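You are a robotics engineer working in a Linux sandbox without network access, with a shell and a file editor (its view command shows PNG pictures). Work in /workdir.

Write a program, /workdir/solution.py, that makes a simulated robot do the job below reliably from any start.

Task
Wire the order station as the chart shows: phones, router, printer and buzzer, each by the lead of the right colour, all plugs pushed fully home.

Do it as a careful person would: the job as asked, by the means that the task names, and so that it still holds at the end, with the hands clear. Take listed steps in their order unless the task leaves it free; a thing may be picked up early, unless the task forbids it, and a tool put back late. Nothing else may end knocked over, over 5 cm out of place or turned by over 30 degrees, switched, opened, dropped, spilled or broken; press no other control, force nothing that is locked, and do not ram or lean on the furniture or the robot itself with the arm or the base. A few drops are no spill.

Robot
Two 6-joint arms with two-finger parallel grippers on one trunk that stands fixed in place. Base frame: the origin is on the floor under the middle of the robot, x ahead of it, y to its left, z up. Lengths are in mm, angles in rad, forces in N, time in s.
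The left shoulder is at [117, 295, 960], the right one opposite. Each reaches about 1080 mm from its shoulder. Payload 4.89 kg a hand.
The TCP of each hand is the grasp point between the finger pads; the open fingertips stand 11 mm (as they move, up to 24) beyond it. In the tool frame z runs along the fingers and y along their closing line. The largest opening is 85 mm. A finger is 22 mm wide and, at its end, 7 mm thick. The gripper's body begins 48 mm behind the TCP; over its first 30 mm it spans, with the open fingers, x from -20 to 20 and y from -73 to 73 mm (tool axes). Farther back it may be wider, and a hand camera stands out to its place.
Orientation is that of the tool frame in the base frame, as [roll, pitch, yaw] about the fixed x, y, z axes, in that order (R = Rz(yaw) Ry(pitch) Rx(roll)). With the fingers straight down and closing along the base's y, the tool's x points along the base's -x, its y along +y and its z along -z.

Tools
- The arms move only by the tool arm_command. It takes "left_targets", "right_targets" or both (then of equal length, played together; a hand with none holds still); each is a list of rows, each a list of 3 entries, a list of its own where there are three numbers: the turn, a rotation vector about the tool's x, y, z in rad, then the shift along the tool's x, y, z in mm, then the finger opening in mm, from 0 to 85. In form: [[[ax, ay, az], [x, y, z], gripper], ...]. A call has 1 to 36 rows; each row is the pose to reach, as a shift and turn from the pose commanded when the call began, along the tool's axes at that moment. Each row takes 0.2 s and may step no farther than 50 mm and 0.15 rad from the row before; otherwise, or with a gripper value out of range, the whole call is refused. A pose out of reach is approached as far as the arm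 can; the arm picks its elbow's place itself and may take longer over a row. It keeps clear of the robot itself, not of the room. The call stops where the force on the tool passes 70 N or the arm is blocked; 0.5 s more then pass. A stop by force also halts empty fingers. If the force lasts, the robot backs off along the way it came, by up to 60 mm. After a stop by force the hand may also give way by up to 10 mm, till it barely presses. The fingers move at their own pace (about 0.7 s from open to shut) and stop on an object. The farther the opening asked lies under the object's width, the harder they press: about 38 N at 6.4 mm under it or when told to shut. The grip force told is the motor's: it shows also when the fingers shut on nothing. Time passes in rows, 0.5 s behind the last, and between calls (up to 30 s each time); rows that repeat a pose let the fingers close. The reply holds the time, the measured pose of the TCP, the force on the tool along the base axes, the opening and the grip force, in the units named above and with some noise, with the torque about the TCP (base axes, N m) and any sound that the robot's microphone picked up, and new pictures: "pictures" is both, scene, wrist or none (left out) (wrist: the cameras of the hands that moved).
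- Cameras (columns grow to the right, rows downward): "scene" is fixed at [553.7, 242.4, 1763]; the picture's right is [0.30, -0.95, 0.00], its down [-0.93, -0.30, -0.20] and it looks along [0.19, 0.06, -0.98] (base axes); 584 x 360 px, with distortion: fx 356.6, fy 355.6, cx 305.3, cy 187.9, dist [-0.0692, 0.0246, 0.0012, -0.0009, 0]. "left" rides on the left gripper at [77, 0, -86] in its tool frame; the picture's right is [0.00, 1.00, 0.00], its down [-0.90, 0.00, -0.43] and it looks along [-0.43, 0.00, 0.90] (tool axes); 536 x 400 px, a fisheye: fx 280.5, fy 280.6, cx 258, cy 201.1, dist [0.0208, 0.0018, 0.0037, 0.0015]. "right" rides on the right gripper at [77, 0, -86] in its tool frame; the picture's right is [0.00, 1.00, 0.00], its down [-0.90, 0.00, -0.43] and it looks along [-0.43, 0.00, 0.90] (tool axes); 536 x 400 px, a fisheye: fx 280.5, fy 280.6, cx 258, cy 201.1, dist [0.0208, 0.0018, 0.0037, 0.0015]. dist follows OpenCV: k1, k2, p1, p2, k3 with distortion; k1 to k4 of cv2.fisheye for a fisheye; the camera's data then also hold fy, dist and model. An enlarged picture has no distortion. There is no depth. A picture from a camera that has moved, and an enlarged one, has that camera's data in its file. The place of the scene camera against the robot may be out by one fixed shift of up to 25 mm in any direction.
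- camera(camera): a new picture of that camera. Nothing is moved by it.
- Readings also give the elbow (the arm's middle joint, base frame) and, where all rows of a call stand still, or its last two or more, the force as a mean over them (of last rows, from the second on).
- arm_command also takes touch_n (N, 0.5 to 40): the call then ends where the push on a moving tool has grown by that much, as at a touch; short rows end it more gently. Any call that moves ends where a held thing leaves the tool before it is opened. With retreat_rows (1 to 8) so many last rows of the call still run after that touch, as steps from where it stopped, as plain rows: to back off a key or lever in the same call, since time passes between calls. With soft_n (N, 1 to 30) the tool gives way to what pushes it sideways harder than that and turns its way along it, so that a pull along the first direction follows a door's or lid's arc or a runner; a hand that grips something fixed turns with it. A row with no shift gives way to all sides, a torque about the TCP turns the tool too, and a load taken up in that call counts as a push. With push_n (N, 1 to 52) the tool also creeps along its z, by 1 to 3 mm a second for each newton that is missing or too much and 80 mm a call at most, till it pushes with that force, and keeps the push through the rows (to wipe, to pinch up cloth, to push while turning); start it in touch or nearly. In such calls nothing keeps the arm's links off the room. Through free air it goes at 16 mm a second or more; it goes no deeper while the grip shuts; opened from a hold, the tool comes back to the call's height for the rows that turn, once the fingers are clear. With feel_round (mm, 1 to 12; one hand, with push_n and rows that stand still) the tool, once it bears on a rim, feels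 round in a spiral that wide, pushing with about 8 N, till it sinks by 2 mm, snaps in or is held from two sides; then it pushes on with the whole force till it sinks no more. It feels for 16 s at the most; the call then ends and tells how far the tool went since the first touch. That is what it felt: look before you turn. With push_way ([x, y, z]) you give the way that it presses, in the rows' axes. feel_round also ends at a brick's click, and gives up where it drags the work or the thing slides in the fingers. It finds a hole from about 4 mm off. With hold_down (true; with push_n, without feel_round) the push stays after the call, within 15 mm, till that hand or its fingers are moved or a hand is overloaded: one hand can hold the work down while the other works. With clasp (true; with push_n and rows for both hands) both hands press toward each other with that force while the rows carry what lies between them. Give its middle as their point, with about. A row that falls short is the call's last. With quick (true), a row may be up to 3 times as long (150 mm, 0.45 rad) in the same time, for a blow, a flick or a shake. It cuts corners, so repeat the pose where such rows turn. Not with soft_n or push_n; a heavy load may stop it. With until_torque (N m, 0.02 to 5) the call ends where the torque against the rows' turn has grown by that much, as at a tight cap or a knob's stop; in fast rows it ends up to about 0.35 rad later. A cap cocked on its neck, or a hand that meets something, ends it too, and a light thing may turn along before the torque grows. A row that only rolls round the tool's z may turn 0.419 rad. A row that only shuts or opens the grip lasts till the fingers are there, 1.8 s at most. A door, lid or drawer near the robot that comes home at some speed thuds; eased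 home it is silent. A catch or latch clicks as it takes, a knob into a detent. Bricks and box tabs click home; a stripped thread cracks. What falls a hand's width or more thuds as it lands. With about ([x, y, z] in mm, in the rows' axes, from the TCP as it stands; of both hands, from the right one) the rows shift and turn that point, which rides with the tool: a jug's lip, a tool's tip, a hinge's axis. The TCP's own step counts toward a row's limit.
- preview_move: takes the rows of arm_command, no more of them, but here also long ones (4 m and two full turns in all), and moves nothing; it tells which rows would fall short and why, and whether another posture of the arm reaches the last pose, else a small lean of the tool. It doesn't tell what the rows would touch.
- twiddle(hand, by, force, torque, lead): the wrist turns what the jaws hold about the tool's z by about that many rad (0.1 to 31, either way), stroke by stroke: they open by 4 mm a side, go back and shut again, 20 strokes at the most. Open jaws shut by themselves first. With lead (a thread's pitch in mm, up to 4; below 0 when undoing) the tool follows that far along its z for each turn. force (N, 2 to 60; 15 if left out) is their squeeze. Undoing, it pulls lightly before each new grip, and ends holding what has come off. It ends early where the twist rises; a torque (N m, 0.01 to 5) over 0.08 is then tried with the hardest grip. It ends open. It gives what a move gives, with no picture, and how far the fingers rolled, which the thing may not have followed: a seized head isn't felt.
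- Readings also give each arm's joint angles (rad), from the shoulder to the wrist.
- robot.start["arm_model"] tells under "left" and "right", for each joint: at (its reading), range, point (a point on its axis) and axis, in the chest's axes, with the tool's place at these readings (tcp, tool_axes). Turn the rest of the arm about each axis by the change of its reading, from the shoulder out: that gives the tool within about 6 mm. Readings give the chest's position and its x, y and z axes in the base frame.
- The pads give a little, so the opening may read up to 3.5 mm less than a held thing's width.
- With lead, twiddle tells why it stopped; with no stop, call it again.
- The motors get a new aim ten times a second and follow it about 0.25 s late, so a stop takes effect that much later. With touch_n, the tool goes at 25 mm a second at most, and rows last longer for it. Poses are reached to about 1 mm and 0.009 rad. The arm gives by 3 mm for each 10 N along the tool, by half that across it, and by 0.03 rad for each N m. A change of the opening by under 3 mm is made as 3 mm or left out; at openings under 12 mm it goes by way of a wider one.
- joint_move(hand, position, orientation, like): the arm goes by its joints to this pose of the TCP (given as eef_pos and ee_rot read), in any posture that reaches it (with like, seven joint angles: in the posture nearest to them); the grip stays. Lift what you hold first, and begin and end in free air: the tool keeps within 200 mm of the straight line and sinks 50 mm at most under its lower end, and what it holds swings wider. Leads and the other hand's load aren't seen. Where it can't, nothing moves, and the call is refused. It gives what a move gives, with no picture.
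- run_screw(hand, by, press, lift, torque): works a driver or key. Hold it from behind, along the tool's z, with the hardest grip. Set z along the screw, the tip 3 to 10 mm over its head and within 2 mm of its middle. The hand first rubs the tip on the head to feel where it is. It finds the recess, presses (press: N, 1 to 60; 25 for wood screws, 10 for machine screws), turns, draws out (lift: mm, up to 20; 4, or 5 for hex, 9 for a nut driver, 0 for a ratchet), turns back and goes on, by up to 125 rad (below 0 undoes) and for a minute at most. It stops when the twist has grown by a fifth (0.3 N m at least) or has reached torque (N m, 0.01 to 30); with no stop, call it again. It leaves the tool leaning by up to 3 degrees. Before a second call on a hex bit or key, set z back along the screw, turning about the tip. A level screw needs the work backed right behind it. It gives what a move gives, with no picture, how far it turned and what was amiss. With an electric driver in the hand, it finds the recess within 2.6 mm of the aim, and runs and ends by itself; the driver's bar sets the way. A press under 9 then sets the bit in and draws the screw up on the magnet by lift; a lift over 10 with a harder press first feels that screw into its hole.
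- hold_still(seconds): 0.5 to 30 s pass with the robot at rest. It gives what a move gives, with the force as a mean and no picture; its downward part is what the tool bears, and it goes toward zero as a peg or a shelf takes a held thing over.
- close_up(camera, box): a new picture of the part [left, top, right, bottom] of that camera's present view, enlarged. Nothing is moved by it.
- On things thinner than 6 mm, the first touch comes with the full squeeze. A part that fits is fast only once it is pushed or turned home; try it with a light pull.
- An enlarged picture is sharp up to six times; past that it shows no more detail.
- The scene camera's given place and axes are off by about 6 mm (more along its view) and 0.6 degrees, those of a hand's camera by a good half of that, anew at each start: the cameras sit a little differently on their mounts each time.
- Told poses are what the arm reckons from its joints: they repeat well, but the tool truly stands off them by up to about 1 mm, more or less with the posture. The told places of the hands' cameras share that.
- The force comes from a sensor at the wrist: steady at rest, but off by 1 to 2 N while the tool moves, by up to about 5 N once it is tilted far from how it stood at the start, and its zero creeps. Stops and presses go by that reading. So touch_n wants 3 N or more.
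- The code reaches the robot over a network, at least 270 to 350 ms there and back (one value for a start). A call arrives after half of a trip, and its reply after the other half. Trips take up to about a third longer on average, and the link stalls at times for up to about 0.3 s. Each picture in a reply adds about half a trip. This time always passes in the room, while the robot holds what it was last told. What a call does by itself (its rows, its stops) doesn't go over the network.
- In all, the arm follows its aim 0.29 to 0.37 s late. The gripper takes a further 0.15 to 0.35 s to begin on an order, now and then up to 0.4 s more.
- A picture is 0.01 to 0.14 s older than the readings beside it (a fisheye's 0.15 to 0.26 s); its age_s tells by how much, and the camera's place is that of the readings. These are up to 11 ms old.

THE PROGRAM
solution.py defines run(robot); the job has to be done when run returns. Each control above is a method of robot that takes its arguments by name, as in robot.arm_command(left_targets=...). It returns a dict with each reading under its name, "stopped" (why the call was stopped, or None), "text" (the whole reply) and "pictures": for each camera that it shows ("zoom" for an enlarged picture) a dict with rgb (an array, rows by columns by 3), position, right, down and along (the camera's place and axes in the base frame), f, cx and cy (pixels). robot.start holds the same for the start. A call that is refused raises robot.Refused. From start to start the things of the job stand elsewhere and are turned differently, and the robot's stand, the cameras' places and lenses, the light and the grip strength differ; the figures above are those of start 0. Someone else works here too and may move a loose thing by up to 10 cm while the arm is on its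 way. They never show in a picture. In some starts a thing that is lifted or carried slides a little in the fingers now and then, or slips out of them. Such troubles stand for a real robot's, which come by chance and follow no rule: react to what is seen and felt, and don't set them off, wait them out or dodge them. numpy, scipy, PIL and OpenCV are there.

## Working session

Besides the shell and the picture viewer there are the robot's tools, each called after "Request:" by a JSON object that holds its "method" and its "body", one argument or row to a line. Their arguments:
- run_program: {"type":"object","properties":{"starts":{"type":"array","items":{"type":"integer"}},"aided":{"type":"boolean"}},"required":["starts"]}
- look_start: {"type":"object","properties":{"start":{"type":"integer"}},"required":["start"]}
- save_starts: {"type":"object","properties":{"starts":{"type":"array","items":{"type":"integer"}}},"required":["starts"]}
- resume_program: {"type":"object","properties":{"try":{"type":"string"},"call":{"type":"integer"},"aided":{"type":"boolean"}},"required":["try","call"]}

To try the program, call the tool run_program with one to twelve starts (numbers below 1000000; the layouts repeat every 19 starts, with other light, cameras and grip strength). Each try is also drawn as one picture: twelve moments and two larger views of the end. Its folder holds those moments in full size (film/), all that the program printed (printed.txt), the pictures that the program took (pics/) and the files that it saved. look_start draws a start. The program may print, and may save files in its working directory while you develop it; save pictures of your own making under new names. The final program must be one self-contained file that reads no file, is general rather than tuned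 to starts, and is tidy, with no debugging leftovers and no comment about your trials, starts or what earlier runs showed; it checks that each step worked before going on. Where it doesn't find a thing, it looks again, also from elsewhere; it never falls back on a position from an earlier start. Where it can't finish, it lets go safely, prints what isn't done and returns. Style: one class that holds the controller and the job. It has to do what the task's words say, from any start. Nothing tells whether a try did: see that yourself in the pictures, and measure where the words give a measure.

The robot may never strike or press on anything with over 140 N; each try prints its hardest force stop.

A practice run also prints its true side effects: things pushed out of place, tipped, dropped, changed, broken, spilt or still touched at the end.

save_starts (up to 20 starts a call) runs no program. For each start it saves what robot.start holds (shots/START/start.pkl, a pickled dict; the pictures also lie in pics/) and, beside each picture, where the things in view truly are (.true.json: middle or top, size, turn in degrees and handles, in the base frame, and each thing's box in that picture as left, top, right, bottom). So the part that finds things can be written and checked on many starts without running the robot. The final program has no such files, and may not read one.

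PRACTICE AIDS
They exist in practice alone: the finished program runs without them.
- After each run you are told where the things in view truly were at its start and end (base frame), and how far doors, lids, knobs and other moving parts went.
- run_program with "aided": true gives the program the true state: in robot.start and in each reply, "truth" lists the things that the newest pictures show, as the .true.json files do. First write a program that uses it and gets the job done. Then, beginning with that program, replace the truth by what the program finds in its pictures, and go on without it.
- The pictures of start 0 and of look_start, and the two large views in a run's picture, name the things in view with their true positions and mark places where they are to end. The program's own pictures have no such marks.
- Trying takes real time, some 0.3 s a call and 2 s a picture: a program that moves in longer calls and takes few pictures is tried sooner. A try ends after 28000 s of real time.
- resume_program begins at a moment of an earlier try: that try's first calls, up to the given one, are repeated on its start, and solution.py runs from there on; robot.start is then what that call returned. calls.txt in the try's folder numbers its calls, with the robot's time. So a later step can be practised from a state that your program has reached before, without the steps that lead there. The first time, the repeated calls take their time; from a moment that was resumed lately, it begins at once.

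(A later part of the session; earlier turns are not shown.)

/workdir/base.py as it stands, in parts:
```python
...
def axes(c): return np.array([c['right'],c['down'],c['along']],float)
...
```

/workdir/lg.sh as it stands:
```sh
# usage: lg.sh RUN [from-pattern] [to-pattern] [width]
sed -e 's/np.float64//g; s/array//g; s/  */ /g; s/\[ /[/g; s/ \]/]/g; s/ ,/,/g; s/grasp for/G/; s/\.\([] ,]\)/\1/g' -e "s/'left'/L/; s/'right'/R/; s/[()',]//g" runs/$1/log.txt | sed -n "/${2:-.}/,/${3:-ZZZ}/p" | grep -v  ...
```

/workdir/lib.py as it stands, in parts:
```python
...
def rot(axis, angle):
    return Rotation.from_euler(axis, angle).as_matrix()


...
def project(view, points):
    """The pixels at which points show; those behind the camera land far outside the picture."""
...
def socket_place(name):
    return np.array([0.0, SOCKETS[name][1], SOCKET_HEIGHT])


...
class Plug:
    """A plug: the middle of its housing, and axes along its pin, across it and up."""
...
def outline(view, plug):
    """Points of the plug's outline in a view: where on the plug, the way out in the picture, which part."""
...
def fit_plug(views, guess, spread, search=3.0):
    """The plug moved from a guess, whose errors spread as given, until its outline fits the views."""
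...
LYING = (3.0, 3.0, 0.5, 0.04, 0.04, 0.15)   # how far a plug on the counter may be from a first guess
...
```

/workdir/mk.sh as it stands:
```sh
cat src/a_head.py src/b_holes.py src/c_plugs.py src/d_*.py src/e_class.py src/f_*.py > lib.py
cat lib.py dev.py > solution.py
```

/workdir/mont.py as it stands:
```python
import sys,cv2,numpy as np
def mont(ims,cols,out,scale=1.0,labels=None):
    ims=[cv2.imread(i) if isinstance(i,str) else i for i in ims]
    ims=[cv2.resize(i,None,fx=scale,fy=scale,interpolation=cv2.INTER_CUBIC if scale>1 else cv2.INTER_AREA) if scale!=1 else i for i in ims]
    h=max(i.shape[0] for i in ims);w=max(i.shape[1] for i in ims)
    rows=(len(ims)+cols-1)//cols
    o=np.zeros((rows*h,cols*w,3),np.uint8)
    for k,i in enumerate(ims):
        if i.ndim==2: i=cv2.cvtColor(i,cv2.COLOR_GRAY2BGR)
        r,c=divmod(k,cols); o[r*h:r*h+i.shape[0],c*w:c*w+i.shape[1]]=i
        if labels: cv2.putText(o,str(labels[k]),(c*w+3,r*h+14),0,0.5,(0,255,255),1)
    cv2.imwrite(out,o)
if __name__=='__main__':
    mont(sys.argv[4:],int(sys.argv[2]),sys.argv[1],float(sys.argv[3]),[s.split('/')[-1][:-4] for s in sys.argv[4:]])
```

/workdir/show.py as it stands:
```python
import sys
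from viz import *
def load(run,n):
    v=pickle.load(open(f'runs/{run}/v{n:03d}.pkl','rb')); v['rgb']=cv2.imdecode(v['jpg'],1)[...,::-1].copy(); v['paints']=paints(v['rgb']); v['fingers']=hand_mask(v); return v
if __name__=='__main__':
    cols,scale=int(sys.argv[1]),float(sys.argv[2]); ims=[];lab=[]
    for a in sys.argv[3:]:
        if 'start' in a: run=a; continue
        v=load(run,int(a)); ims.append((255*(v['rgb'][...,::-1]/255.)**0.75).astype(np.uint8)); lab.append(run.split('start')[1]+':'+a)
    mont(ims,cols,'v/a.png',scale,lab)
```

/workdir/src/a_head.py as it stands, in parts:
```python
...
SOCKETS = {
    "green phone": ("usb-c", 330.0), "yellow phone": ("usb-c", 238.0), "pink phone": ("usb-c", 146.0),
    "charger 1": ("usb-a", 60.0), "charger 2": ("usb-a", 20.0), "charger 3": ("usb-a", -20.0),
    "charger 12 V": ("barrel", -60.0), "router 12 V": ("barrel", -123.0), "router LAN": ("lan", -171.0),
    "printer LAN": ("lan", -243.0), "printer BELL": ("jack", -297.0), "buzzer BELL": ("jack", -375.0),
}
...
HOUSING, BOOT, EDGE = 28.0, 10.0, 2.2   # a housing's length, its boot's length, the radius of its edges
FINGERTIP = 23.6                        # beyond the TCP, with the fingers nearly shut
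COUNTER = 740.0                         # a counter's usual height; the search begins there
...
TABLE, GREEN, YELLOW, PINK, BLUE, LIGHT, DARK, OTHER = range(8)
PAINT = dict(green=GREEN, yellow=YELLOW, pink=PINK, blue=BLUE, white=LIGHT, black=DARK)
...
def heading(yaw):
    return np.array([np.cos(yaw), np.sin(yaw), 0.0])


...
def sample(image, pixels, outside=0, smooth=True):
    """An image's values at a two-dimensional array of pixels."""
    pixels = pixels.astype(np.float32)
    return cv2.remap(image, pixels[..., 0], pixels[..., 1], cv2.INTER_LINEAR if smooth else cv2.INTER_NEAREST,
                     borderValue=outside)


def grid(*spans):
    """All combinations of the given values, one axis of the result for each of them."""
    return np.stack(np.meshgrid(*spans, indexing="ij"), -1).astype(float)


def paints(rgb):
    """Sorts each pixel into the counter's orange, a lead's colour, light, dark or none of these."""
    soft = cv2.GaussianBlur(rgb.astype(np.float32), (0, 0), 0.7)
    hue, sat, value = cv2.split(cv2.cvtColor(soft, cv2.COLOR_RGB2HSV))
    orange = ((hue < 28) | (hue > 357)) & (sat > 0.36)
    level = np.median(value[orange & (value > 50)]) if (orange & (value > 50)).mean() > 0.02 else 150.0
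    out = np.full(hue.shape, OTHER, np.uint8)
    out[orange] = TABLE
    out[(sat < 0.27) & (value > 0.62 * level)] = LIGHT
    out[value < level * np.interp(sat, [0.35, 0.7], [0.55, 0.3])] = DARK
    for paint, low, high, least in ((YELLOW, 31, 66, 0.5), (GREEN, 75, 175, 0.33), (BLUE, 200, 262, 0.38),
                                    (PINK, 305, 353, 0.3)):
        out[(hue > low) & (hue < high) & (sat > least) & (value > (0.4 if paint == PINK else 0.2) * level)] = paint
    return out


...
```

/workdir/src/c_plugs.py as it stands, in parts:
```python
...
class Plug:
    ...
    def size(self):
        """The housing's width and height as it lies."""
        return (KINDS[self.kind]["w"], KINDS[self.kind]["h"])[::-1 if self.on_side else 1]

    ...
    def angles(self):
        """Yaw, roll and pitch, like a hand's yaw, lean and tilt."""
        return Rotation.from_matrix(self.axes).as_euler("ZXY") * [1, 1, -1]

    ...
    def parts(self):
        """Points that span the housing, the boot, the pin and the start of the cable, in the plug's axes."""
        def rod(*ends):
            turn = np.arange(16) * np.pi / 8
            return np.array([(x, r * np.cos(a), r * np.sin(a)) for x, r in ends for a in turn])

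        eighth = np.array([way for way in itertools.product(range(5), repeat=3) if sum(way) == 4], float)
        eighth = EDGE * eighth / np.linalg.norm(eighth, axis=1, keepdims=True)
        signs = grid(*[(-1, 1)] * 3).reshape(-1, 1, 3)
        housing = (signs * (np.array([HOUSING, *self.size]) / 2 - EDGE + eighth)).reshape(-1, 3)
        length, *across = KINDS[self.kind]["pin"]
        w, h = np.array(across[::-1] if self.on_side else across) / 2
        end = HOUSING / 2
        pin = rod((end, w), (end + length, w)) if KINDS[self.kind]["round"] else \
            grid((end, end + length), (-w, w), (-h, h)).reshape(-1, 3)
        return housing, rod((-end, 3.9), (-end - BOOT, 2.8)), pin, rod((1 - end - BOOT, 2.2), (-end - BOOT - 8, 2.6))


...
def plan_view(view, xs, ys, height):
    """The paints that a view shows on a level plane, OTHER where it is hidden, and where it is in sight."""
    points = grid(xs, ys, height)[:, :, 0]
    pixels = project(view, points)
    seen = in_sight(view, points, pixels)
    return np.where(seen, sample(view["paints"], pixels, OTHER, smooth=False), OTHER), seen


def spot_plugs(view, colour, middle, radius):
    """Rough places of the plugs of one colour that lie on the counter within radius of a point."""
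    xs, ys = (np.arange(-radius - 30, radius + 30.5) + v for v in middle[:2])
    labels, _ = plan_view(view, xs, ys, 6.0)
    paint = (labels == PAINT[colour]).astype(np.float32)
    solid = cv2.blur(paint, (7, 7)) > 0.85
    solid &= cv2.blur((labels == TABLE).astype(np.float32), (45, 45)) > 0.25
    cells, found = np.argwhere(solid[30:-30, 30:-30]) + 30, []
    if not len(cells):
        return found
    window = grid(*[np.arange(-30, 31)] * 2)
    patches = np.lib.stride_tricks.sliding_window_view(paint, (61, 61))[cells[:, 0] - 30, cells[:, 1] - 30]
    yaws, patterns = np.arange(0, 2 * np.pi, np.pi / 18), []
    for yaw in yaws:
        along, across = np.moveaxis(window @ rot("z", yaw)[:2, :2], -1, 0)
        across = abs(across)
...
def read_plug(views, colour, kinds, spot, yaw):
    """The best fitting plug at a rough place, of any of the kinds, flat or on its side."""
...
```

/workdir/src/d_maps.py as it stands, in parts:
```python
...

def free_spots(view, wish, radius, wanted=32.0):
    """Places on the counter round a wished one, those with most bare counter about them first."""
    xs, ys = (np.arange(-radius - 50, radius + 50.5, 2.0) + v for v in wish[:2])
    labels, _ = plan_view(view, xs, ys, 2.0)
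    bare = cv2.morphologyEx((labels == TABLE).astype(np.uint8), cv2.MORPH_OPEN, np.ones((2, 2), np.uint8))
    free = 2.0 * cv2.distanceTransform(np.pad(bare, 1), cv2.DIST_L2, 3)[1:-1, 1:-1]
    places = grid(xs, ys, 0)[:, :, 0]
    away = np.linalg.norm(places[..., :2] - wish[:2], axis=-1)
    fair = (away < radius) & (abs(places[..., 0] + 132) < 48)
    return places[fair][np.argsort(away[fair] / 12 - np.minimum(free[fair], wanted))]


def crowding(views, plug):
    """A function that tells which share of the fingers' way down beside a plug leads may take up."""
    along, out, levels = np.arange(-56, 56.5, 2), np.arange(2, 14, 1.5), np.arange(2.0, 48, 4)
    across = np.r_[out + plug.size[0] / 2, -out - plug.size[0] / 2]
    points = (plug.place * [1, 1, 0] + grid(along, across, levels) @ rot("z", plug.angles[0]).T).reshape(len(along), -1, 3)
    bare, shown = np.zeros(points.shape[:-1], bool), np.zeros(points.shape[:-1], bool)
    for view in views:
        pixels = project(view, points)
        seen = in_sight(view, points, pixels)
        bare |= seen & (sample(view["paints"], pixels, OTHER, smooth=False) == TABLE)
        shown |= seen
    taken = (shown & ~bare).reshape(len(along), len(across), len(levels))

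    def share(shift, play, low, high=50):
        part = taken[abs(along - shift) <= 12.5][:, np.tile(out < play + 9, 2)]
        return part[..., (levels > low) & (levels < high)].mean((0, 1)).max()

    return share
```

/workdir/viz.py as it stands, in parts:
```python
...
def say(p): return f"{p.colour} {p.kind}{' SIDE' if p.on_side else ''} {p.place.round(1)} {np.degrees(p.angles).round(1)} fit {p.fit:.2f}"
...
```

View /workdir/v/a.png

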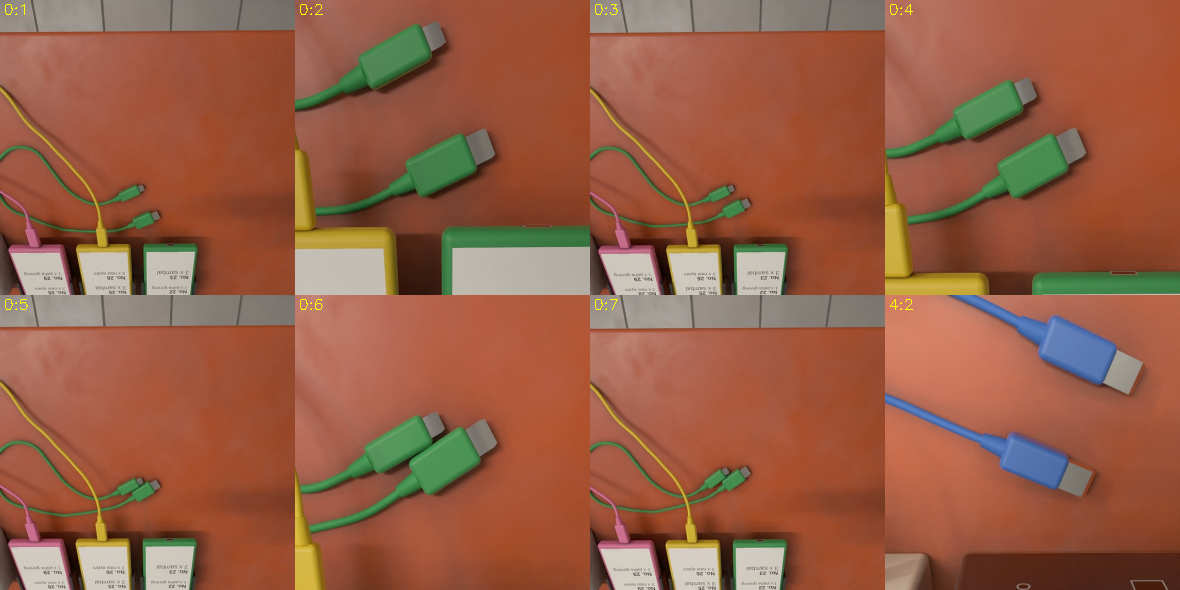

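```bash
cd /workdir && sh mk.sh && cat viz.py && cat > t2.py <<'E'
from show import *
ims=[]
for run,n in (('010_start4',2),('010_start4',4)):
    v=load(run,n)
    for side in (False,True):
        p=Plug('blue','lan',np.r_[v['middle'][:2],7.5 if side else 6],rot('z',np.radians(68)),side)
        p=fit_plug([v],p,LYING); print(say(p))
        im=v['rgb'][...,::-1].copy()
        k=3; c=project(v,p.place).astype(int); 
        big=cv2.resize(im,None,fx=k,fy=k,interpolation=cv2.INTER_CUBIC)
        pts,nr,part,pm=outline(v,p)
        for q in project(v,p.place+pts@p.axes.T): cv2.circle(big,tuple(np.rint((q+0.5)*k-0.5).astype(int)),1,(0,255,0),-1)
        ims.append(big[k*(c[1]-80):k*(c[1]+80),k*(c[0]-130):k*(c[0]+130)])
cv2.imwrite('v/a.png',np.vstack([np.hstack(ims[:2]),np.hstack(ims[2:])]))
E
python3 t2.py
```

```text
from lib import *
import pickle
from mont import mont
CAL={0:([814.72,346.01,740.6,-0.02],[-0.74,2.71,1.08,-0.01,0.03,0.43]),20:([815.59,245.16,740.7,0.14],[1.62,1.14,-1.33,0.31,-0.11,-0.33]),36:([815.04,293.22,740.6,-0.04],[2.05,3.07,-0.91,0.15,-0.14,-0.1]),16:([814.85,345.91,740.6,-0.04],[2.09,1.56,-0.18,0.08,0.51,0.34])}
def old(s,n):
    v=pickle.load(open(f'runs/007_start{s}/v{n:03d}.pkl','rb')); st,me=map(np.array,CAL[s]); st[3]=np.radians(st[3]); me[3:]=np.radians(me[3:])
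    w=Wiring.corrected(v['raw'],me,st); pose=v['pose'].copy()
    pose[:3]=(v['station'][:3]+rot('z',v['station'][3])@pose[:3]-st[:3])@rot('z',st[3]); pose[3]+=v['station'][3]-st[3]
    w.update(pose=pose,opening=v['opening']); w['paints']=paints(w['rgb']); w['fingers']=hand_mask(w); return w
PAL=np.array([[30,80,200],[0,200,0],[0,230,230],[200,100,255],[255,80,0],[255,255,255],[0,0,0],[128,128,128]],np.uint8)
def draw(v,plugs=(),gamma=0.7,edges=True):
    im=(255*(v['rgb'][...,::-1]/255.)**gamma).astype(np.uint8).copy()
    cv2.drawContours(im,cv2.findContours(v['fingers'],cv2.RETR_LIST,cv2.CHAIN_APPROX_SIMPLE)[0],-1,(255,255,0),1)
    for p in plugs:
        pts,nr,part,pm=outline(v,p)
        for q in project(v,p.place+pts@p.axes.T): cv2.circle(im,tuple(int(a*8) for a in q),8,(0,255,0),-1,cv2.LINE_AA,3)
        if edges:
            for q in edges_near(v,p,0.7)[2]: cv2.circle(im,tuple(int(a*8) for a in q),8,(255,0,255),-1,cv2.LINE_AA,3)
    return im
def note(*w): print(*w)
import lib; lib.note=note; lib.say=lambda p: say(p)
def say(p): return f"{p.colour} {p.kind}{' SIDE' if p.on_side else ''} {p.place.round(1)} {np.degrees(p.angles).round(1)} fit {p.fit:.2f}"
np.set_printoptions(suppress=True,linewidth=150,precision=2)
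blue lan [ -43.9 -292.4    5.7] [68.4 -2.   1.3] fit 0.63
blue lan SIDE [ -43.9 -292.8    7.4] [67.7  3.7  3.1] fit 0.74
blue lan [ -48.4 -292.3    5.6] [70.2 -2.5  1.5] fit 0.62
blue lan SIDE [ -48.5 -292.7    7.4] [69.3  3.2  2.7] fit 0.73
```

View /workdir/v/a.png

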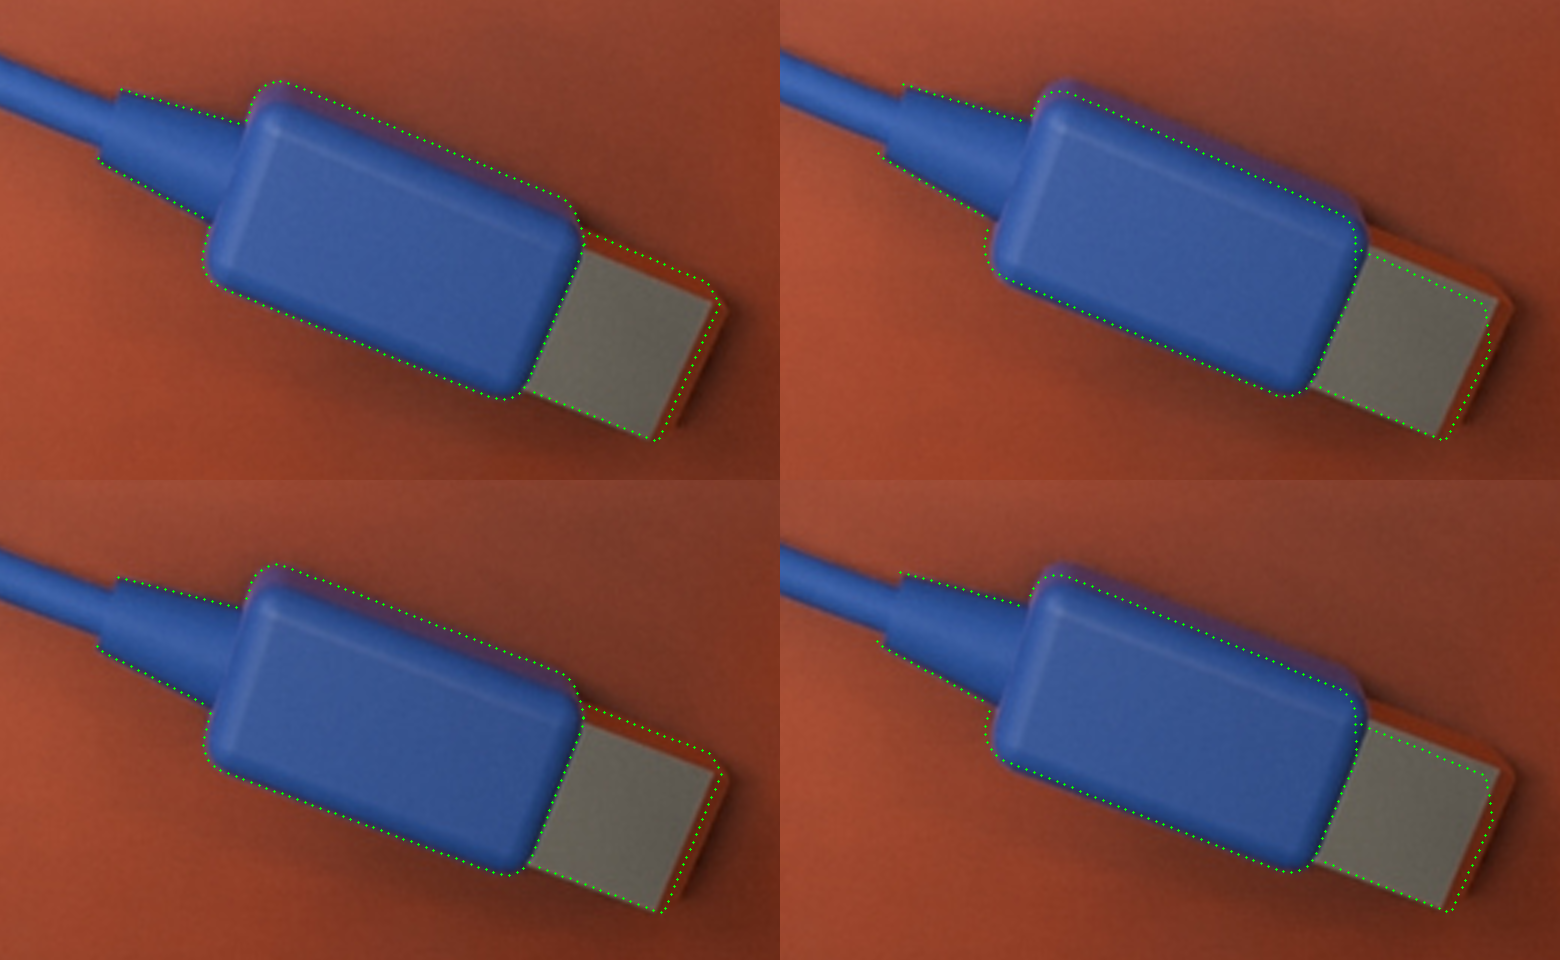

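```bash
cd /workdir && sh lg.sh 009_start6 '\]yellow' '\]green' 150 | head -24; cat lay.py; python3 lay.py | head -24 | cut -c1-220; cat > t2.py <<'E'
from show import *
v=load('010_start4',2)
p=Plug('blue','lan',np.array([-43.9,-292.4,6]),rot('z',np.radians(68.4)))
c=project(v,p.place); n=np.array([0.37,-0.93])
hsv=cv2.cvtColor(cv2.GaussianBlur(v['rgb'].astype(np.float32),(0,0),0.7),cv2.COLOR_RGB2HSV)
for d in range(26,48,2):
    q=np.rint(c+d*n).astype(int); print(d,v['rgb'][q[1],q[0]],hsv[q[1],q[0]],v['paints'][q[1],q[0]])
print(v['rgb'].shape)
E
python3 t2.py
```

```text
[68]yellow 490 [usb-c [-186 235.2 4.4] [80 1 0] 0.92 usb-a [-142.6 227 4.9] [79 -3 1] 0.87]
 G charger 3 0.13 L [-144 224.48 3.01 1.39 -0.01 0.23] 0 27.0
[70] hover usb-a [-143 227.8 5] [79 -0 -1] 0.94
 G charger 3 0.13 L [-143.42 225.39 2.22 1.39 -0 0.17] 0 27.0
 down False [0 0.1 0.2] [-0.3 0.2 0.5]
 grip 17.2 17.0 45.0 [-0.1 -0 0.8]
 high [-95 255 370] [-95 76 324]
[71] held usb-a [-88.4 -20.2 58.4] [-0 -1 -0] 0.79 moved [0 0.4 0] [-0 -0.6 -0.1]
 press 24 True True [10 -0.1 -0.8] [-0.7 -0.1 -2.1]
[73][74][75][76][77][78]yellow 555 []
[79][80][81][82][83][84][85]yellow 583 []
[86]green 587 [usb-a [-11.8 352.2 4.8] [112 1 0] 0.77 usb-c [-52.6 335.5 4.3] [112 -3 1] 0.70]
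[107][108][109][110][111][112]yellow 774 []
[113][114][115][116][117][118][119]yellow 799 []
[123][124][125][126][127][128]yellow 834 []
[129][130][131][132][133][134][135]yellow 859 []
[139][140][141][142][143][144]yellow 894 []
[145][146][147][148][149][150][151]yellow 919 []
END [yellow phone] 935.9 real 1830 cpu 78
from viz import *
import json
def layout(s):
    st=pickle.load(open(f'shots/{s}/start.pkl','rb'))
    place,fit=locate_station([view_of(p) for p in st['pictures'].values()])
    T={}
    for cam in ('scene','left','right'):
        d=json.load(open(f'shots/{s}/pics/000_{cam}.true.json'))
        for t in d['things']:
            if 'plug' in t['name']: T[(t['name'].split()[0],tuple(t['centre']))]=t
    return st,place,T
if __name__=='__main__':
  out={}
  for s in range(19):
    st,place,T=layout(s); row=[]
    for c in CHART:
        ps=sorted([(((np.array(k[1])-place[:3])@rot('z',place[3])),t) for k,t in T.items() if k[0]==c],key=lambda a:-a[0][0])
        row.append(c[:3]+' '+' '.join(f"({p[0]:.0f},{p[1]:.0f}{'A' if t['size'][0]==17 else 'C' if t['size'][0]==13 else ''})" for p,t in ps)+(f" {90-ps[0][1]['yaw']-np.degrees(place[3]):.0f}°" if ps else ''))
    print(s,place[:2].round(),' | '.join(row))
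0 [815. 350.] whi  | blu (-42,-254) (-85,-245) 102° | bla (-48,78) (-92,81) 89° | pin (-76,2A) (-114,-15C) 72° | yel (-123,261A) (-166,271C) 104° | gre (-19,288A) (-59,269C) 66°
1 [822. 246.] whi  | blu (-57,-221) (-98,-239) 67° | bla (-120,64) (-163,53) 75° | pin (-35,105A) (-71,79C) 57° | yel (-109,358A) (-151,371C) 109° | gre (-27,278A) (-70,268C) 81°
2 [816. 302.] whi  | blu (-42,-264) (-77,-239) 123° | bla (-134,-52) (-175,-39) 108° | pin (-56,78A) (-99,88C) 104° | yel (-63,423A) (-104,436C) 111° | gre (31,402A) (-8,381C) 63°
3 [811. 393.] whi  | blu (-49,-218) (-92,-212) 101° | bla (-142,14) (-185,26) 107° | pin (-44,-35A) (-88,-31C) 99° | yel (-126,315A) (-169,306C) 82° | gre (-40,390A) (-81,405C) 112°
4 [853. 253.] whi  | blu (-21,-300) (-63,-285) 114° | bla (-109,32) (-150,46) 114° | pin (-24,22A) (-68,25C) 100° | yel (-137,244A) (-177,261C) 120° | gre (-56,372A) (-89,342C) 52°
5 [853. 308.] whi  | blu (-44,-250) (-86,-237) 108° | bla (-16,178) (-58,168) 74° | pin (-47,-43A) (-84,-68C) 58° | yel (-94,350A) (-131,374C) 125° | gre (15,403A) (-28,398C) 85°
6 [863. 239.] whi  | blu (-48,-276) (-92,-271) 98° | bla (-145,33) (-179,61) 129° | pin (-45,90A) (-88,78C) 77° | yel (-144,232A) (-187,239C) 101° | gre (-14,358A) (-54,340C) 68°
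7 [862. 295.] whi  | blu (-49,-280) (-93,-277) 96° | bla (-117,70) (-161,59) 73° | pin (-53,1A) (-97,2C) 95° | yel (-150,263A) (-194,260C) 90° | gre (59,399A) (20,419C) 122°
8 [882. 264.] whi  | blu (-67,-265) (-111,-263) 87° | bla (-162,59) (-205,70) 103° | pin (-85,-48A) (-126,-32C) 112° | yel (-129,384A) (-172,395C) 106° | gre (-25,349A) (-68,359C) 104°
9 [832. 331.] whi  | blu (-59,-278) (-102,-267) 106° | bla (-146,-34) (-186,-17) 113° | pin (-72,70A) (-114,82C) 109° | yel (-111,425A) (-155,428C) 96° | gre (-17,401A) (-60,408C) 100°
10 [826. 286.] whi  | blu (-147,-204) (-191,-193) 106° | bla (-134,-11) (-175,-27) 70° | pin (-69,83A) (-112,92C) 105° | yel (-157,306A) (-200,314C) 103° | gre (-59,336A) (-100,351C) 113°
11 [ 699. -440.] whi  | blu (-55,-226) (-91,-251) 148° | bla (-131,91) (-174,100) 193° | pin (-51,48A) (-95,46C) 181° | yel (-143,324A) (-187,321C) 179° | gre (-14,394A) (-51,417C) 215°
12 [814. 345.] whi  | blu (-41,-239) (-71,-243) 114° | bla (-77,86) (-119,97) 107° | pin (-75,-26A) (-119,-27C) 94° | yel (-137,401A) (-181,391C) 73° | gre (-51,354A) (-93,362C) 98°
13 [879. 247.] whi  | blu (-119,-216) (-159,-198) 115° | bla (-148,61) (-192,66) 97° | pin (-69,52A) (-113,55C) 97° | yel (-145,336A) (-185,351C) 111° | gre (37,425A) (-0,400C) 57°
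14 [ 702. -443.] whi  | blu (-41,-243) (-84,-237) 187° | bla (-39,89) (-75,113) 214° | pin (-43,25A) (-85,11C) 164° | yel (-138,283A) (-180,294C) 197° | gre (15,407A) (-28,412C) 188°
15 [ 716. -442.] whi  | blu (-32,-203) (-74,-217) 163° | bla (-116,82) (-159,77) 176° | pin (-48,-19A) (-85,-43C) 151° | yel (-144,290A) (-189,290C) 184° | gre (-51,357A) (-90,377C) 211°
16 [815. 344.] whi  | blu (-57,-206) (-99,-195) 106° | bla (-130,96) (-174,93) 87° | pin (-50,90A) (-94,82C) 82° | yel (-146,266A) (-182,292C) 128° | gre (-56,345A) (-100,352C) 102°
17 [812. 298.] whi  | blu (-56,-235) (-99,-242) 85° | bla (-105,69) (-145,86) 116° | pin (-43,-31A) (-86,-21C) 107° | yel (-24,382A) (-67,387C) 101° | gre (-52,306A) (-96,314C) 105°
18 [827. 245.] whi  | blu (-74,-194) (-126,-195) 110° | bla (-72,75) (-117,84) 84° | pin (-54,-35A) (-101,-38C) 87° | yel (-59,425A) (-99,441C) 114° | gre (-63,243A) (-107,240C) 88°
26 [ 41  72 136] [220.68   0.69 135.  ] 4
28 [ 43  62 118] [225.68   0.61 116.74] 4
30 [ 51  57 105] [234.09   0.51 105.94] 4
32 [76 52 86] [276.8    0.39  87.37] 7
34 [80 53 84] [295.5    0.36  82.69] 7
36 [94 52 64] [344.35   0.44  94.31] 3
38 [110  56  44] [ 10.17   0.59 109.14] 0
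40 [121  59  44] [ 12.16   0.63 120.64] 0
42 [127  61  45] [ 11.91   0.64 126.84] 0
44 [129  62  46] [ 11.71   0.65 128.42] 0
46 [129  62  45] [ 12.07   0.65 129.22] 0
(536, 536, 3)
```

```bash
cd /workdir && cp -r src src_v2 && python3 - <<'E'
import re
def sub(f,a,b,n=1):
    s=open(f).read(); assert s.count(a)>=1,(f,a); open(f,'w').write(s.replace(a,b) if n==0 else s.replace(a,b,n))
sub('src/a_head.py','(BLUE, 200, 262, 0.38)','(BLUE, 200, 305, 0.35)')
sub('src/a_head.py','FINGERTIP = 23.6 ','CABLE = 4.6                             # a cable\'s thickness\nFINGERTIP = 23.6 ')
sub('src/c_plugs.py','''            grid((end, end + length), (-w, w), (-h, h)).reshape(-1, 3)''','''            grid((end, end + length), (-w, w), h).reshape(-1, 3)   # its top alone: the flanks mirror the counter''')
sub('src/c_plugs.py','''    cells, found =''','''    solid[(xs > 0)[:, None] & (ys > -405) & (ys < 366)] = False
    cells, found =''')
s=open('src/d_maps.py').read()
a=s.index('def free_spots'); b=s.index('def crowding')
s=s[:a]+'''def free_counter(view, middle, radius, but=None):
    """A function that tells how far points round a middle lie from all that isn't bare counter, but for one plug."""
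    xs, ys = (np.arange(-radius, radius + 0.5, 2.0) + v for v in middle[:2])
    bare = plan_view(view, xs, ys, 3.0)[0] == TABLE
    if but is not None:
        own = (grid(xs, ys, 0)[:, :, 0] - but.place) @ rot("z", but.angles[0])
        bare |= (abs(own[..., 0] + 10) < 42) & (abs(own[..., 1]) < but.size[0] / 2 + 4)
    bare = cv2.morphologyEx(bare.astype(np.uint8), cv2.MORPH_OPEN, np.ones((2, 2), np.uint8))
    free = 2.0 * cv2.distanceTransform(np.pad(bare, 1), cv2.DIST_L2, 3)[1:-1, 1:-1]
    return lambda points: sample(free, (points[None, :, 1::-1] - [ys[0], xs[0]]) / 2)[0]


def free_spots(view, wish, radius):
    """Places on the counter round a wished one, those with most bare counter about them first."""
    steps = np.arange(-radius, radius + 0.5, 4.0)
    places = wish * [1, 1, 0] + grid(steps, steps, 0).reshape(-1, 3)
    away = np.linalg.norm((places - wish)[:, :2], axis=1)
    cost = away / 12 - np.minimum(free_counter(view, wish, radius + 50)(places), 32)
    fair = (away < radius) & (abs(places[:, 0] + 132) < 48)
    return places[fair][np.argsort(cost[fair])]


def better_spots(view, plug):
    """Places to slide a plug to, the best first: near, not backward, and with bare counter there and on the way."""
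    free, ahead = free_counter(view, plug.place, 140, plug), heading(plug.angles[0])
    shifts = grid(*[np.arange(-100, 101, 5.0)] * 2, 0).reshape(-1, 3)
    length, places = np.linalg.norm(shifts, axis=1), plug.place + shifts
    there = np.mean([np.maximum(plug.size[0] / 2 + 16 - free(places + k * ahead), 0) for k in (-14, 0, 14)], 0)
    way = np.mean([np.maximum(plug.size[0] / 2 + 3 - free(plug.place + k * shifts), 0) for k in (0.2, 0.4, 0.6, 0.8)], 0)
    cost = length / 30 + np.maximum(-shifts @ ahead, 0) / 20 + there / 4 + way / 2 \\
        + np.maximum(abs(places[:, 0] + 112) - 40, 0) / 25
    fair = (length > 17) & (length < 101) & (places[:, 0] > -185)
    return places[fair][np.argsort(cost[fair])]


def paint_along(views, colour, points):
    """For each row of points, the share that shows a lead's colour in some view."""
    return np.max([sample(cv2.blur((view["paints"] == PAINT[colour]).astype(np.float32), (3, 3)), project(view, points))
                   for view in views], 0).mean(1)


def trace(views, plug):
    """The course of a plug's cable as it shows on the counter: rows of x, y and yaw, 5 mm apart."""
    eye = min((view["position"] for view in views), key=lambda eye: np.linalg.norm(eye - plug.place))
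    start = plug.place - (HOUSING / 2 + BOOT) * plug.axes[:, 0]
    start = eye + (start - eye) * (eye[2] - CABLE / 2) / (eye[2] - start[2])
    path = [np.r_[start[:2], plug.angles[0] + np.pi]]
    kinks, bends = grid(np.linspace(-0.4, 0.4, 9), np.linspace(-0.04, 0.04, 9)).reshape(-1, 2).T
    while len(path) < 100:
        yaws = path[-1][2] + kinks[:, None] + bends[:, None] * np.arange(0, 30, 2.5)
        points = [*path[-1][:2], CABLE / 2] + 2.5 * np.cumsum(np.stack([np.cos(yaws), np.sin(yaws), 0 * yaws], -1), 1)
        score = paint_along(views, plug.colour, points) - 0.3 * abs(kinks) - 2 * abs(bends)
        if score.max() < 0.2:
            break
        path.append(np.r_[points[score.argmax(), 1, :2], yaws[score.argmax(), 2]])
    return np.array(path)


'''+s[b:]
open('src/d_maps.py','w').write(s)
E
sh mk.sh; cat > t2.py <<'E'
from show import *
import time
ims=[]
def seat(c,n): return Plug(c,SOCKETS[n][0],socket_place(n)-[14,0,0],np.eye(3))
for run,ns,c,name in (('009_start6',range(73,79),'yellow','charger 3'),('009_start6',range(120,123),'white','buzzer BELL'),('009_start6',range(120,123),'black','router 12 V'),('009_start6',range(120,123),'green','charger 2')):
    vs=[load(run,n) for n in ns]; t=time.time(); path=trace(vs,seat(c,name)); print(len(path)*5,path[-1],time.time()-t)
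    v=min(vs,key=lambda v:abs(v['middle'][1]-path[:,1].mean()))
    im=v['rgb'][...,::-1].copy()
    for q in project(v,np.c_[path[:,:2],np.full(len(path),2.3)]): cv2.circle(im,tuple(int(a) for a in q),2,(255,255,0),-1)
    ims.append(im)
mont(ims,4,'v/a.png',0.7,None)
v=load('010_start4',2); print(say(read_plug([v],'blue',['lan'],v['middle'][:2],1.2)))
E
python3 t2.py
```

```text
220 [-230.48  -29.74    2.64] 0.09173941612243652
500 [-238.57  -67.85    1.84] 0.10292315483093262
500 [ 18.63 -66.04  -0.06] 0.10694694519042969
500 [ 24.91 349.97   0.69] 0.10511469841003418
blue lan [ -43.8 -292.4    5.5] [68.2 -2.7  0.6] fit 0.91
```

View /workdir/v/a.png

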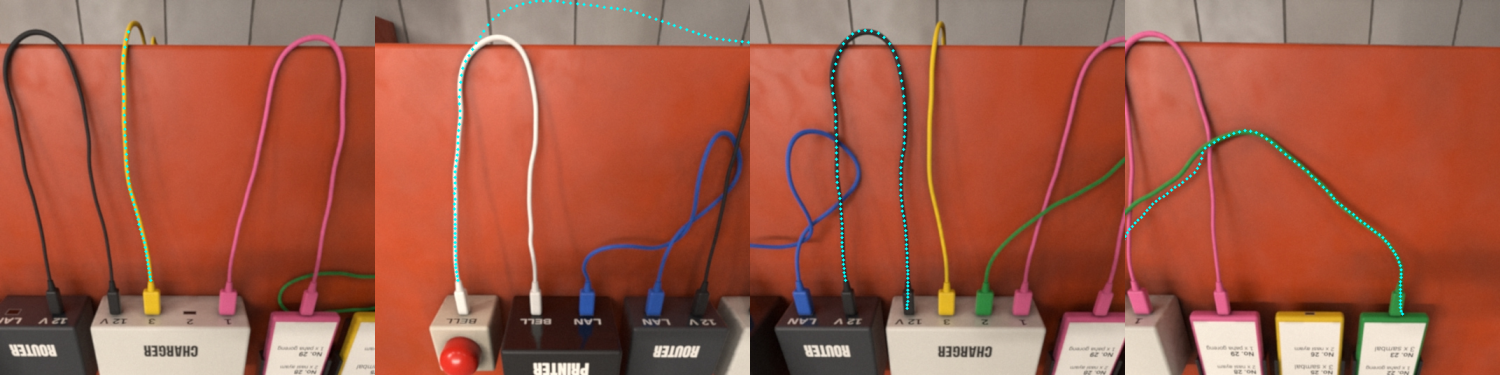

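```bash
cd /workdir && for s in 0 1 3 4 6 7 11 18; do echo == $s; sh lg.sh 009_start$s . ZZZ 400 | grep -a '\]yellow\|\]green\|high' | sed 's/^\(\[[0-9]*\]\)*//' | cut -c1-110 | head -6; done
```

```text
== 0
yellow 392 [usb-c [-166.8 276.7 4.4] [76 -1 1] 0.92 usb-a [-123.9 266.3 4.8] [76 -5 1] 0.83]
 high [-95 297 370] [-95 91 307]
yellow 437 [usb-c [-172.6 274.2 4.4] [79 -1 1] 0.92]
green 476 [usb-a [-19.5 292.8 4.6] [115 4 1] 0.77 usb-c [-59.8 274.8 4.2] [114 -6 1] 0.76]
green 501 [usb-c [-59.9 275 4.2] [114 -7 1] 0.78 usb-a [-19.7 293 4.6] [115 1 1] 0.74]
green 527 [usb-a [-11.4 296.3 4.7] [111 3 2] 0.77 usb-c [-59.8 275.1 4.2] [114 -6 1] 0.76]
== 1
yellow 472 [usb-c [-139.8 375 4.4] [71 -2 1] 0.91 usb-a [-98.3 360.4 4.8] [71 -4 1] 0.80]
 high [-95 395 370] [-95 125 253]
yellow 517 [usb-c [-141.1 346.1 4.4] [84 -5 -0] 0.88]
green 555 [usb-c SIDE [-62.2 271.7 6.6] [95 6 0] 0.74 usb-a [-17.4 279.2 4.8] [100 4 1] 0.71]
green 594 [usb-a [-20.9 281.7 4.7] [41 -5 -3] 0.76]
green 622 [usb-a [-116.3 257.7 5] [-35 -1 -0] 0.84]
== 3
yellow 432 [usb-c [-170.5 306.9 4.7] [99 2 -0] 0.90 usb-a [-127.2 313.5 5] [99 -0 0] 0.75]
 high [-95 327 370] [-95 101 293]
yellow 478 [usb-c [-175.7 299.8 4.5] [101 3 1] 0.91]
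green 525 [usb-c [-28.9 -34.3 4.5] [-18 -0 -0] 0.89 usb-a [-151.5 134.7 4.8] [84 -7 1] 0.72]
 high [-95 -14 370] [-95 8 369]
green 571 [usb-c [-42.9 -34.5 4.4] [-30 2 -0] 0.88]
== 4
yellow 657 [usb-c [-177.6 278 4.5] [62 2 1] 0.92 usb-a [-138.9 257.1 5.1] [62 -0 1] 0.88]
 high [-95 298 370] [-95 91 307]
yellow 701 [usb-c [-173.1 279.8 4.5] [93 1 1] 0.91]
green 740 [usb-c [-87.9 355.1 4.4] [129 -3 1] 0.88 usb-a [-53.8 383 4.6] [130 -3 2] 0.81]
 high [-95 375 370] [-95 144 289]
green 788 [usb-c [-143.7 375.5 4.2] [75 -6 1] 0.85]
== 6
yellow 490 [usb-c [-186 235.2 4.4] [80 1 0] 0.92 usb-a [-142.6 227 4.9] [79 -3 1] 0.87]
 high [-95 255 370] [-95 76 324]
yellow 555 []
yellow 583 []
green 587 [usb-a [-11.8 352.2 4.8] [112 1 0] 0.77 usb-c [-52.6 335.5 4.3] [112 -3 1] 0.70]
green 619 [usb-a [-88.7 402.1 4.7] [111 -6 0] 0.78 usb-c [-63.3 367.4 4.4] [90 -1 -1] 0.62]
== 7
yellow 433 [usb-c [-189.8 264.8 4.5] [91 3 1] 0.88 usb-a [-145.9 266 5] [91 0 0] 0.83]
 high [-95 285 370] [-95 87 312]
yellow 477 [usb-c SIDE [-199.5 265.2 6.6] [102 3 -0] 0.80]
yellow 509 [usb-c [-147.3 315.5 4.5] [94 -0 1] 0.86]
green 548 [usb-a [65.9 396.2 4.9] [59 2 -0] 0.82 usb-c [27.8 418.8 4.4] [58 1 -0] 0.81]
green 578 [usb-c [26.9 418.9 4.4] [54 1 0] 0.83 usb-a [-85.3 448.4 4.7] [90 -6 -0] 0.79]
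== 11
yellow 390 [usb-c [-194 311.7 4.7] [92 -1 0] 0.84 usb-a [-150 313.4 5.1] [92 1 1] 0.80]
 high [-95 300 320] [-95 92 243]
yellow 436 [usb-c [-194.9 296.5 5] [91 -0 -1] 0.88]
green 478 [usb-c [-54.7 405.3 4.5] [55 2 -1] 0.91 usb-a [-18.2 380.5 4.8] [55 -3 -2] 0.84]
green 507 [usb-c [-55 405.4 4.5] [55 0 -0] 0.90 usb-a [-89.6 427.3 5] [63 2 -2] 0.89]
 high [-95 300 370] [-95 118 322]
== 18
yellow 522 [usb-c [-85 442.7 4.5] [66 -1 0] 0.89 usb-a [-44.9 424.6 4.8] [66 0 1] 0.87]
 high [-95 440 370] [-95 141 218]
yellow 568 [usb-c [-103.4 339.5 4.3] [79 -2 1] 0.84]
yellow 604 [usb-c [-103.4 339.3 4.4] [79 -3 1] 0.87]
green 643 [usb-c [-93.7 242.7 4.3] [88 -6 0] 0.76 usb-a [-86.4 285 4.7] [103 -6 0] 0.76]
green 683 [usb-a [-63.9 301.6 5] [27 -1 -1] 0.84]
```

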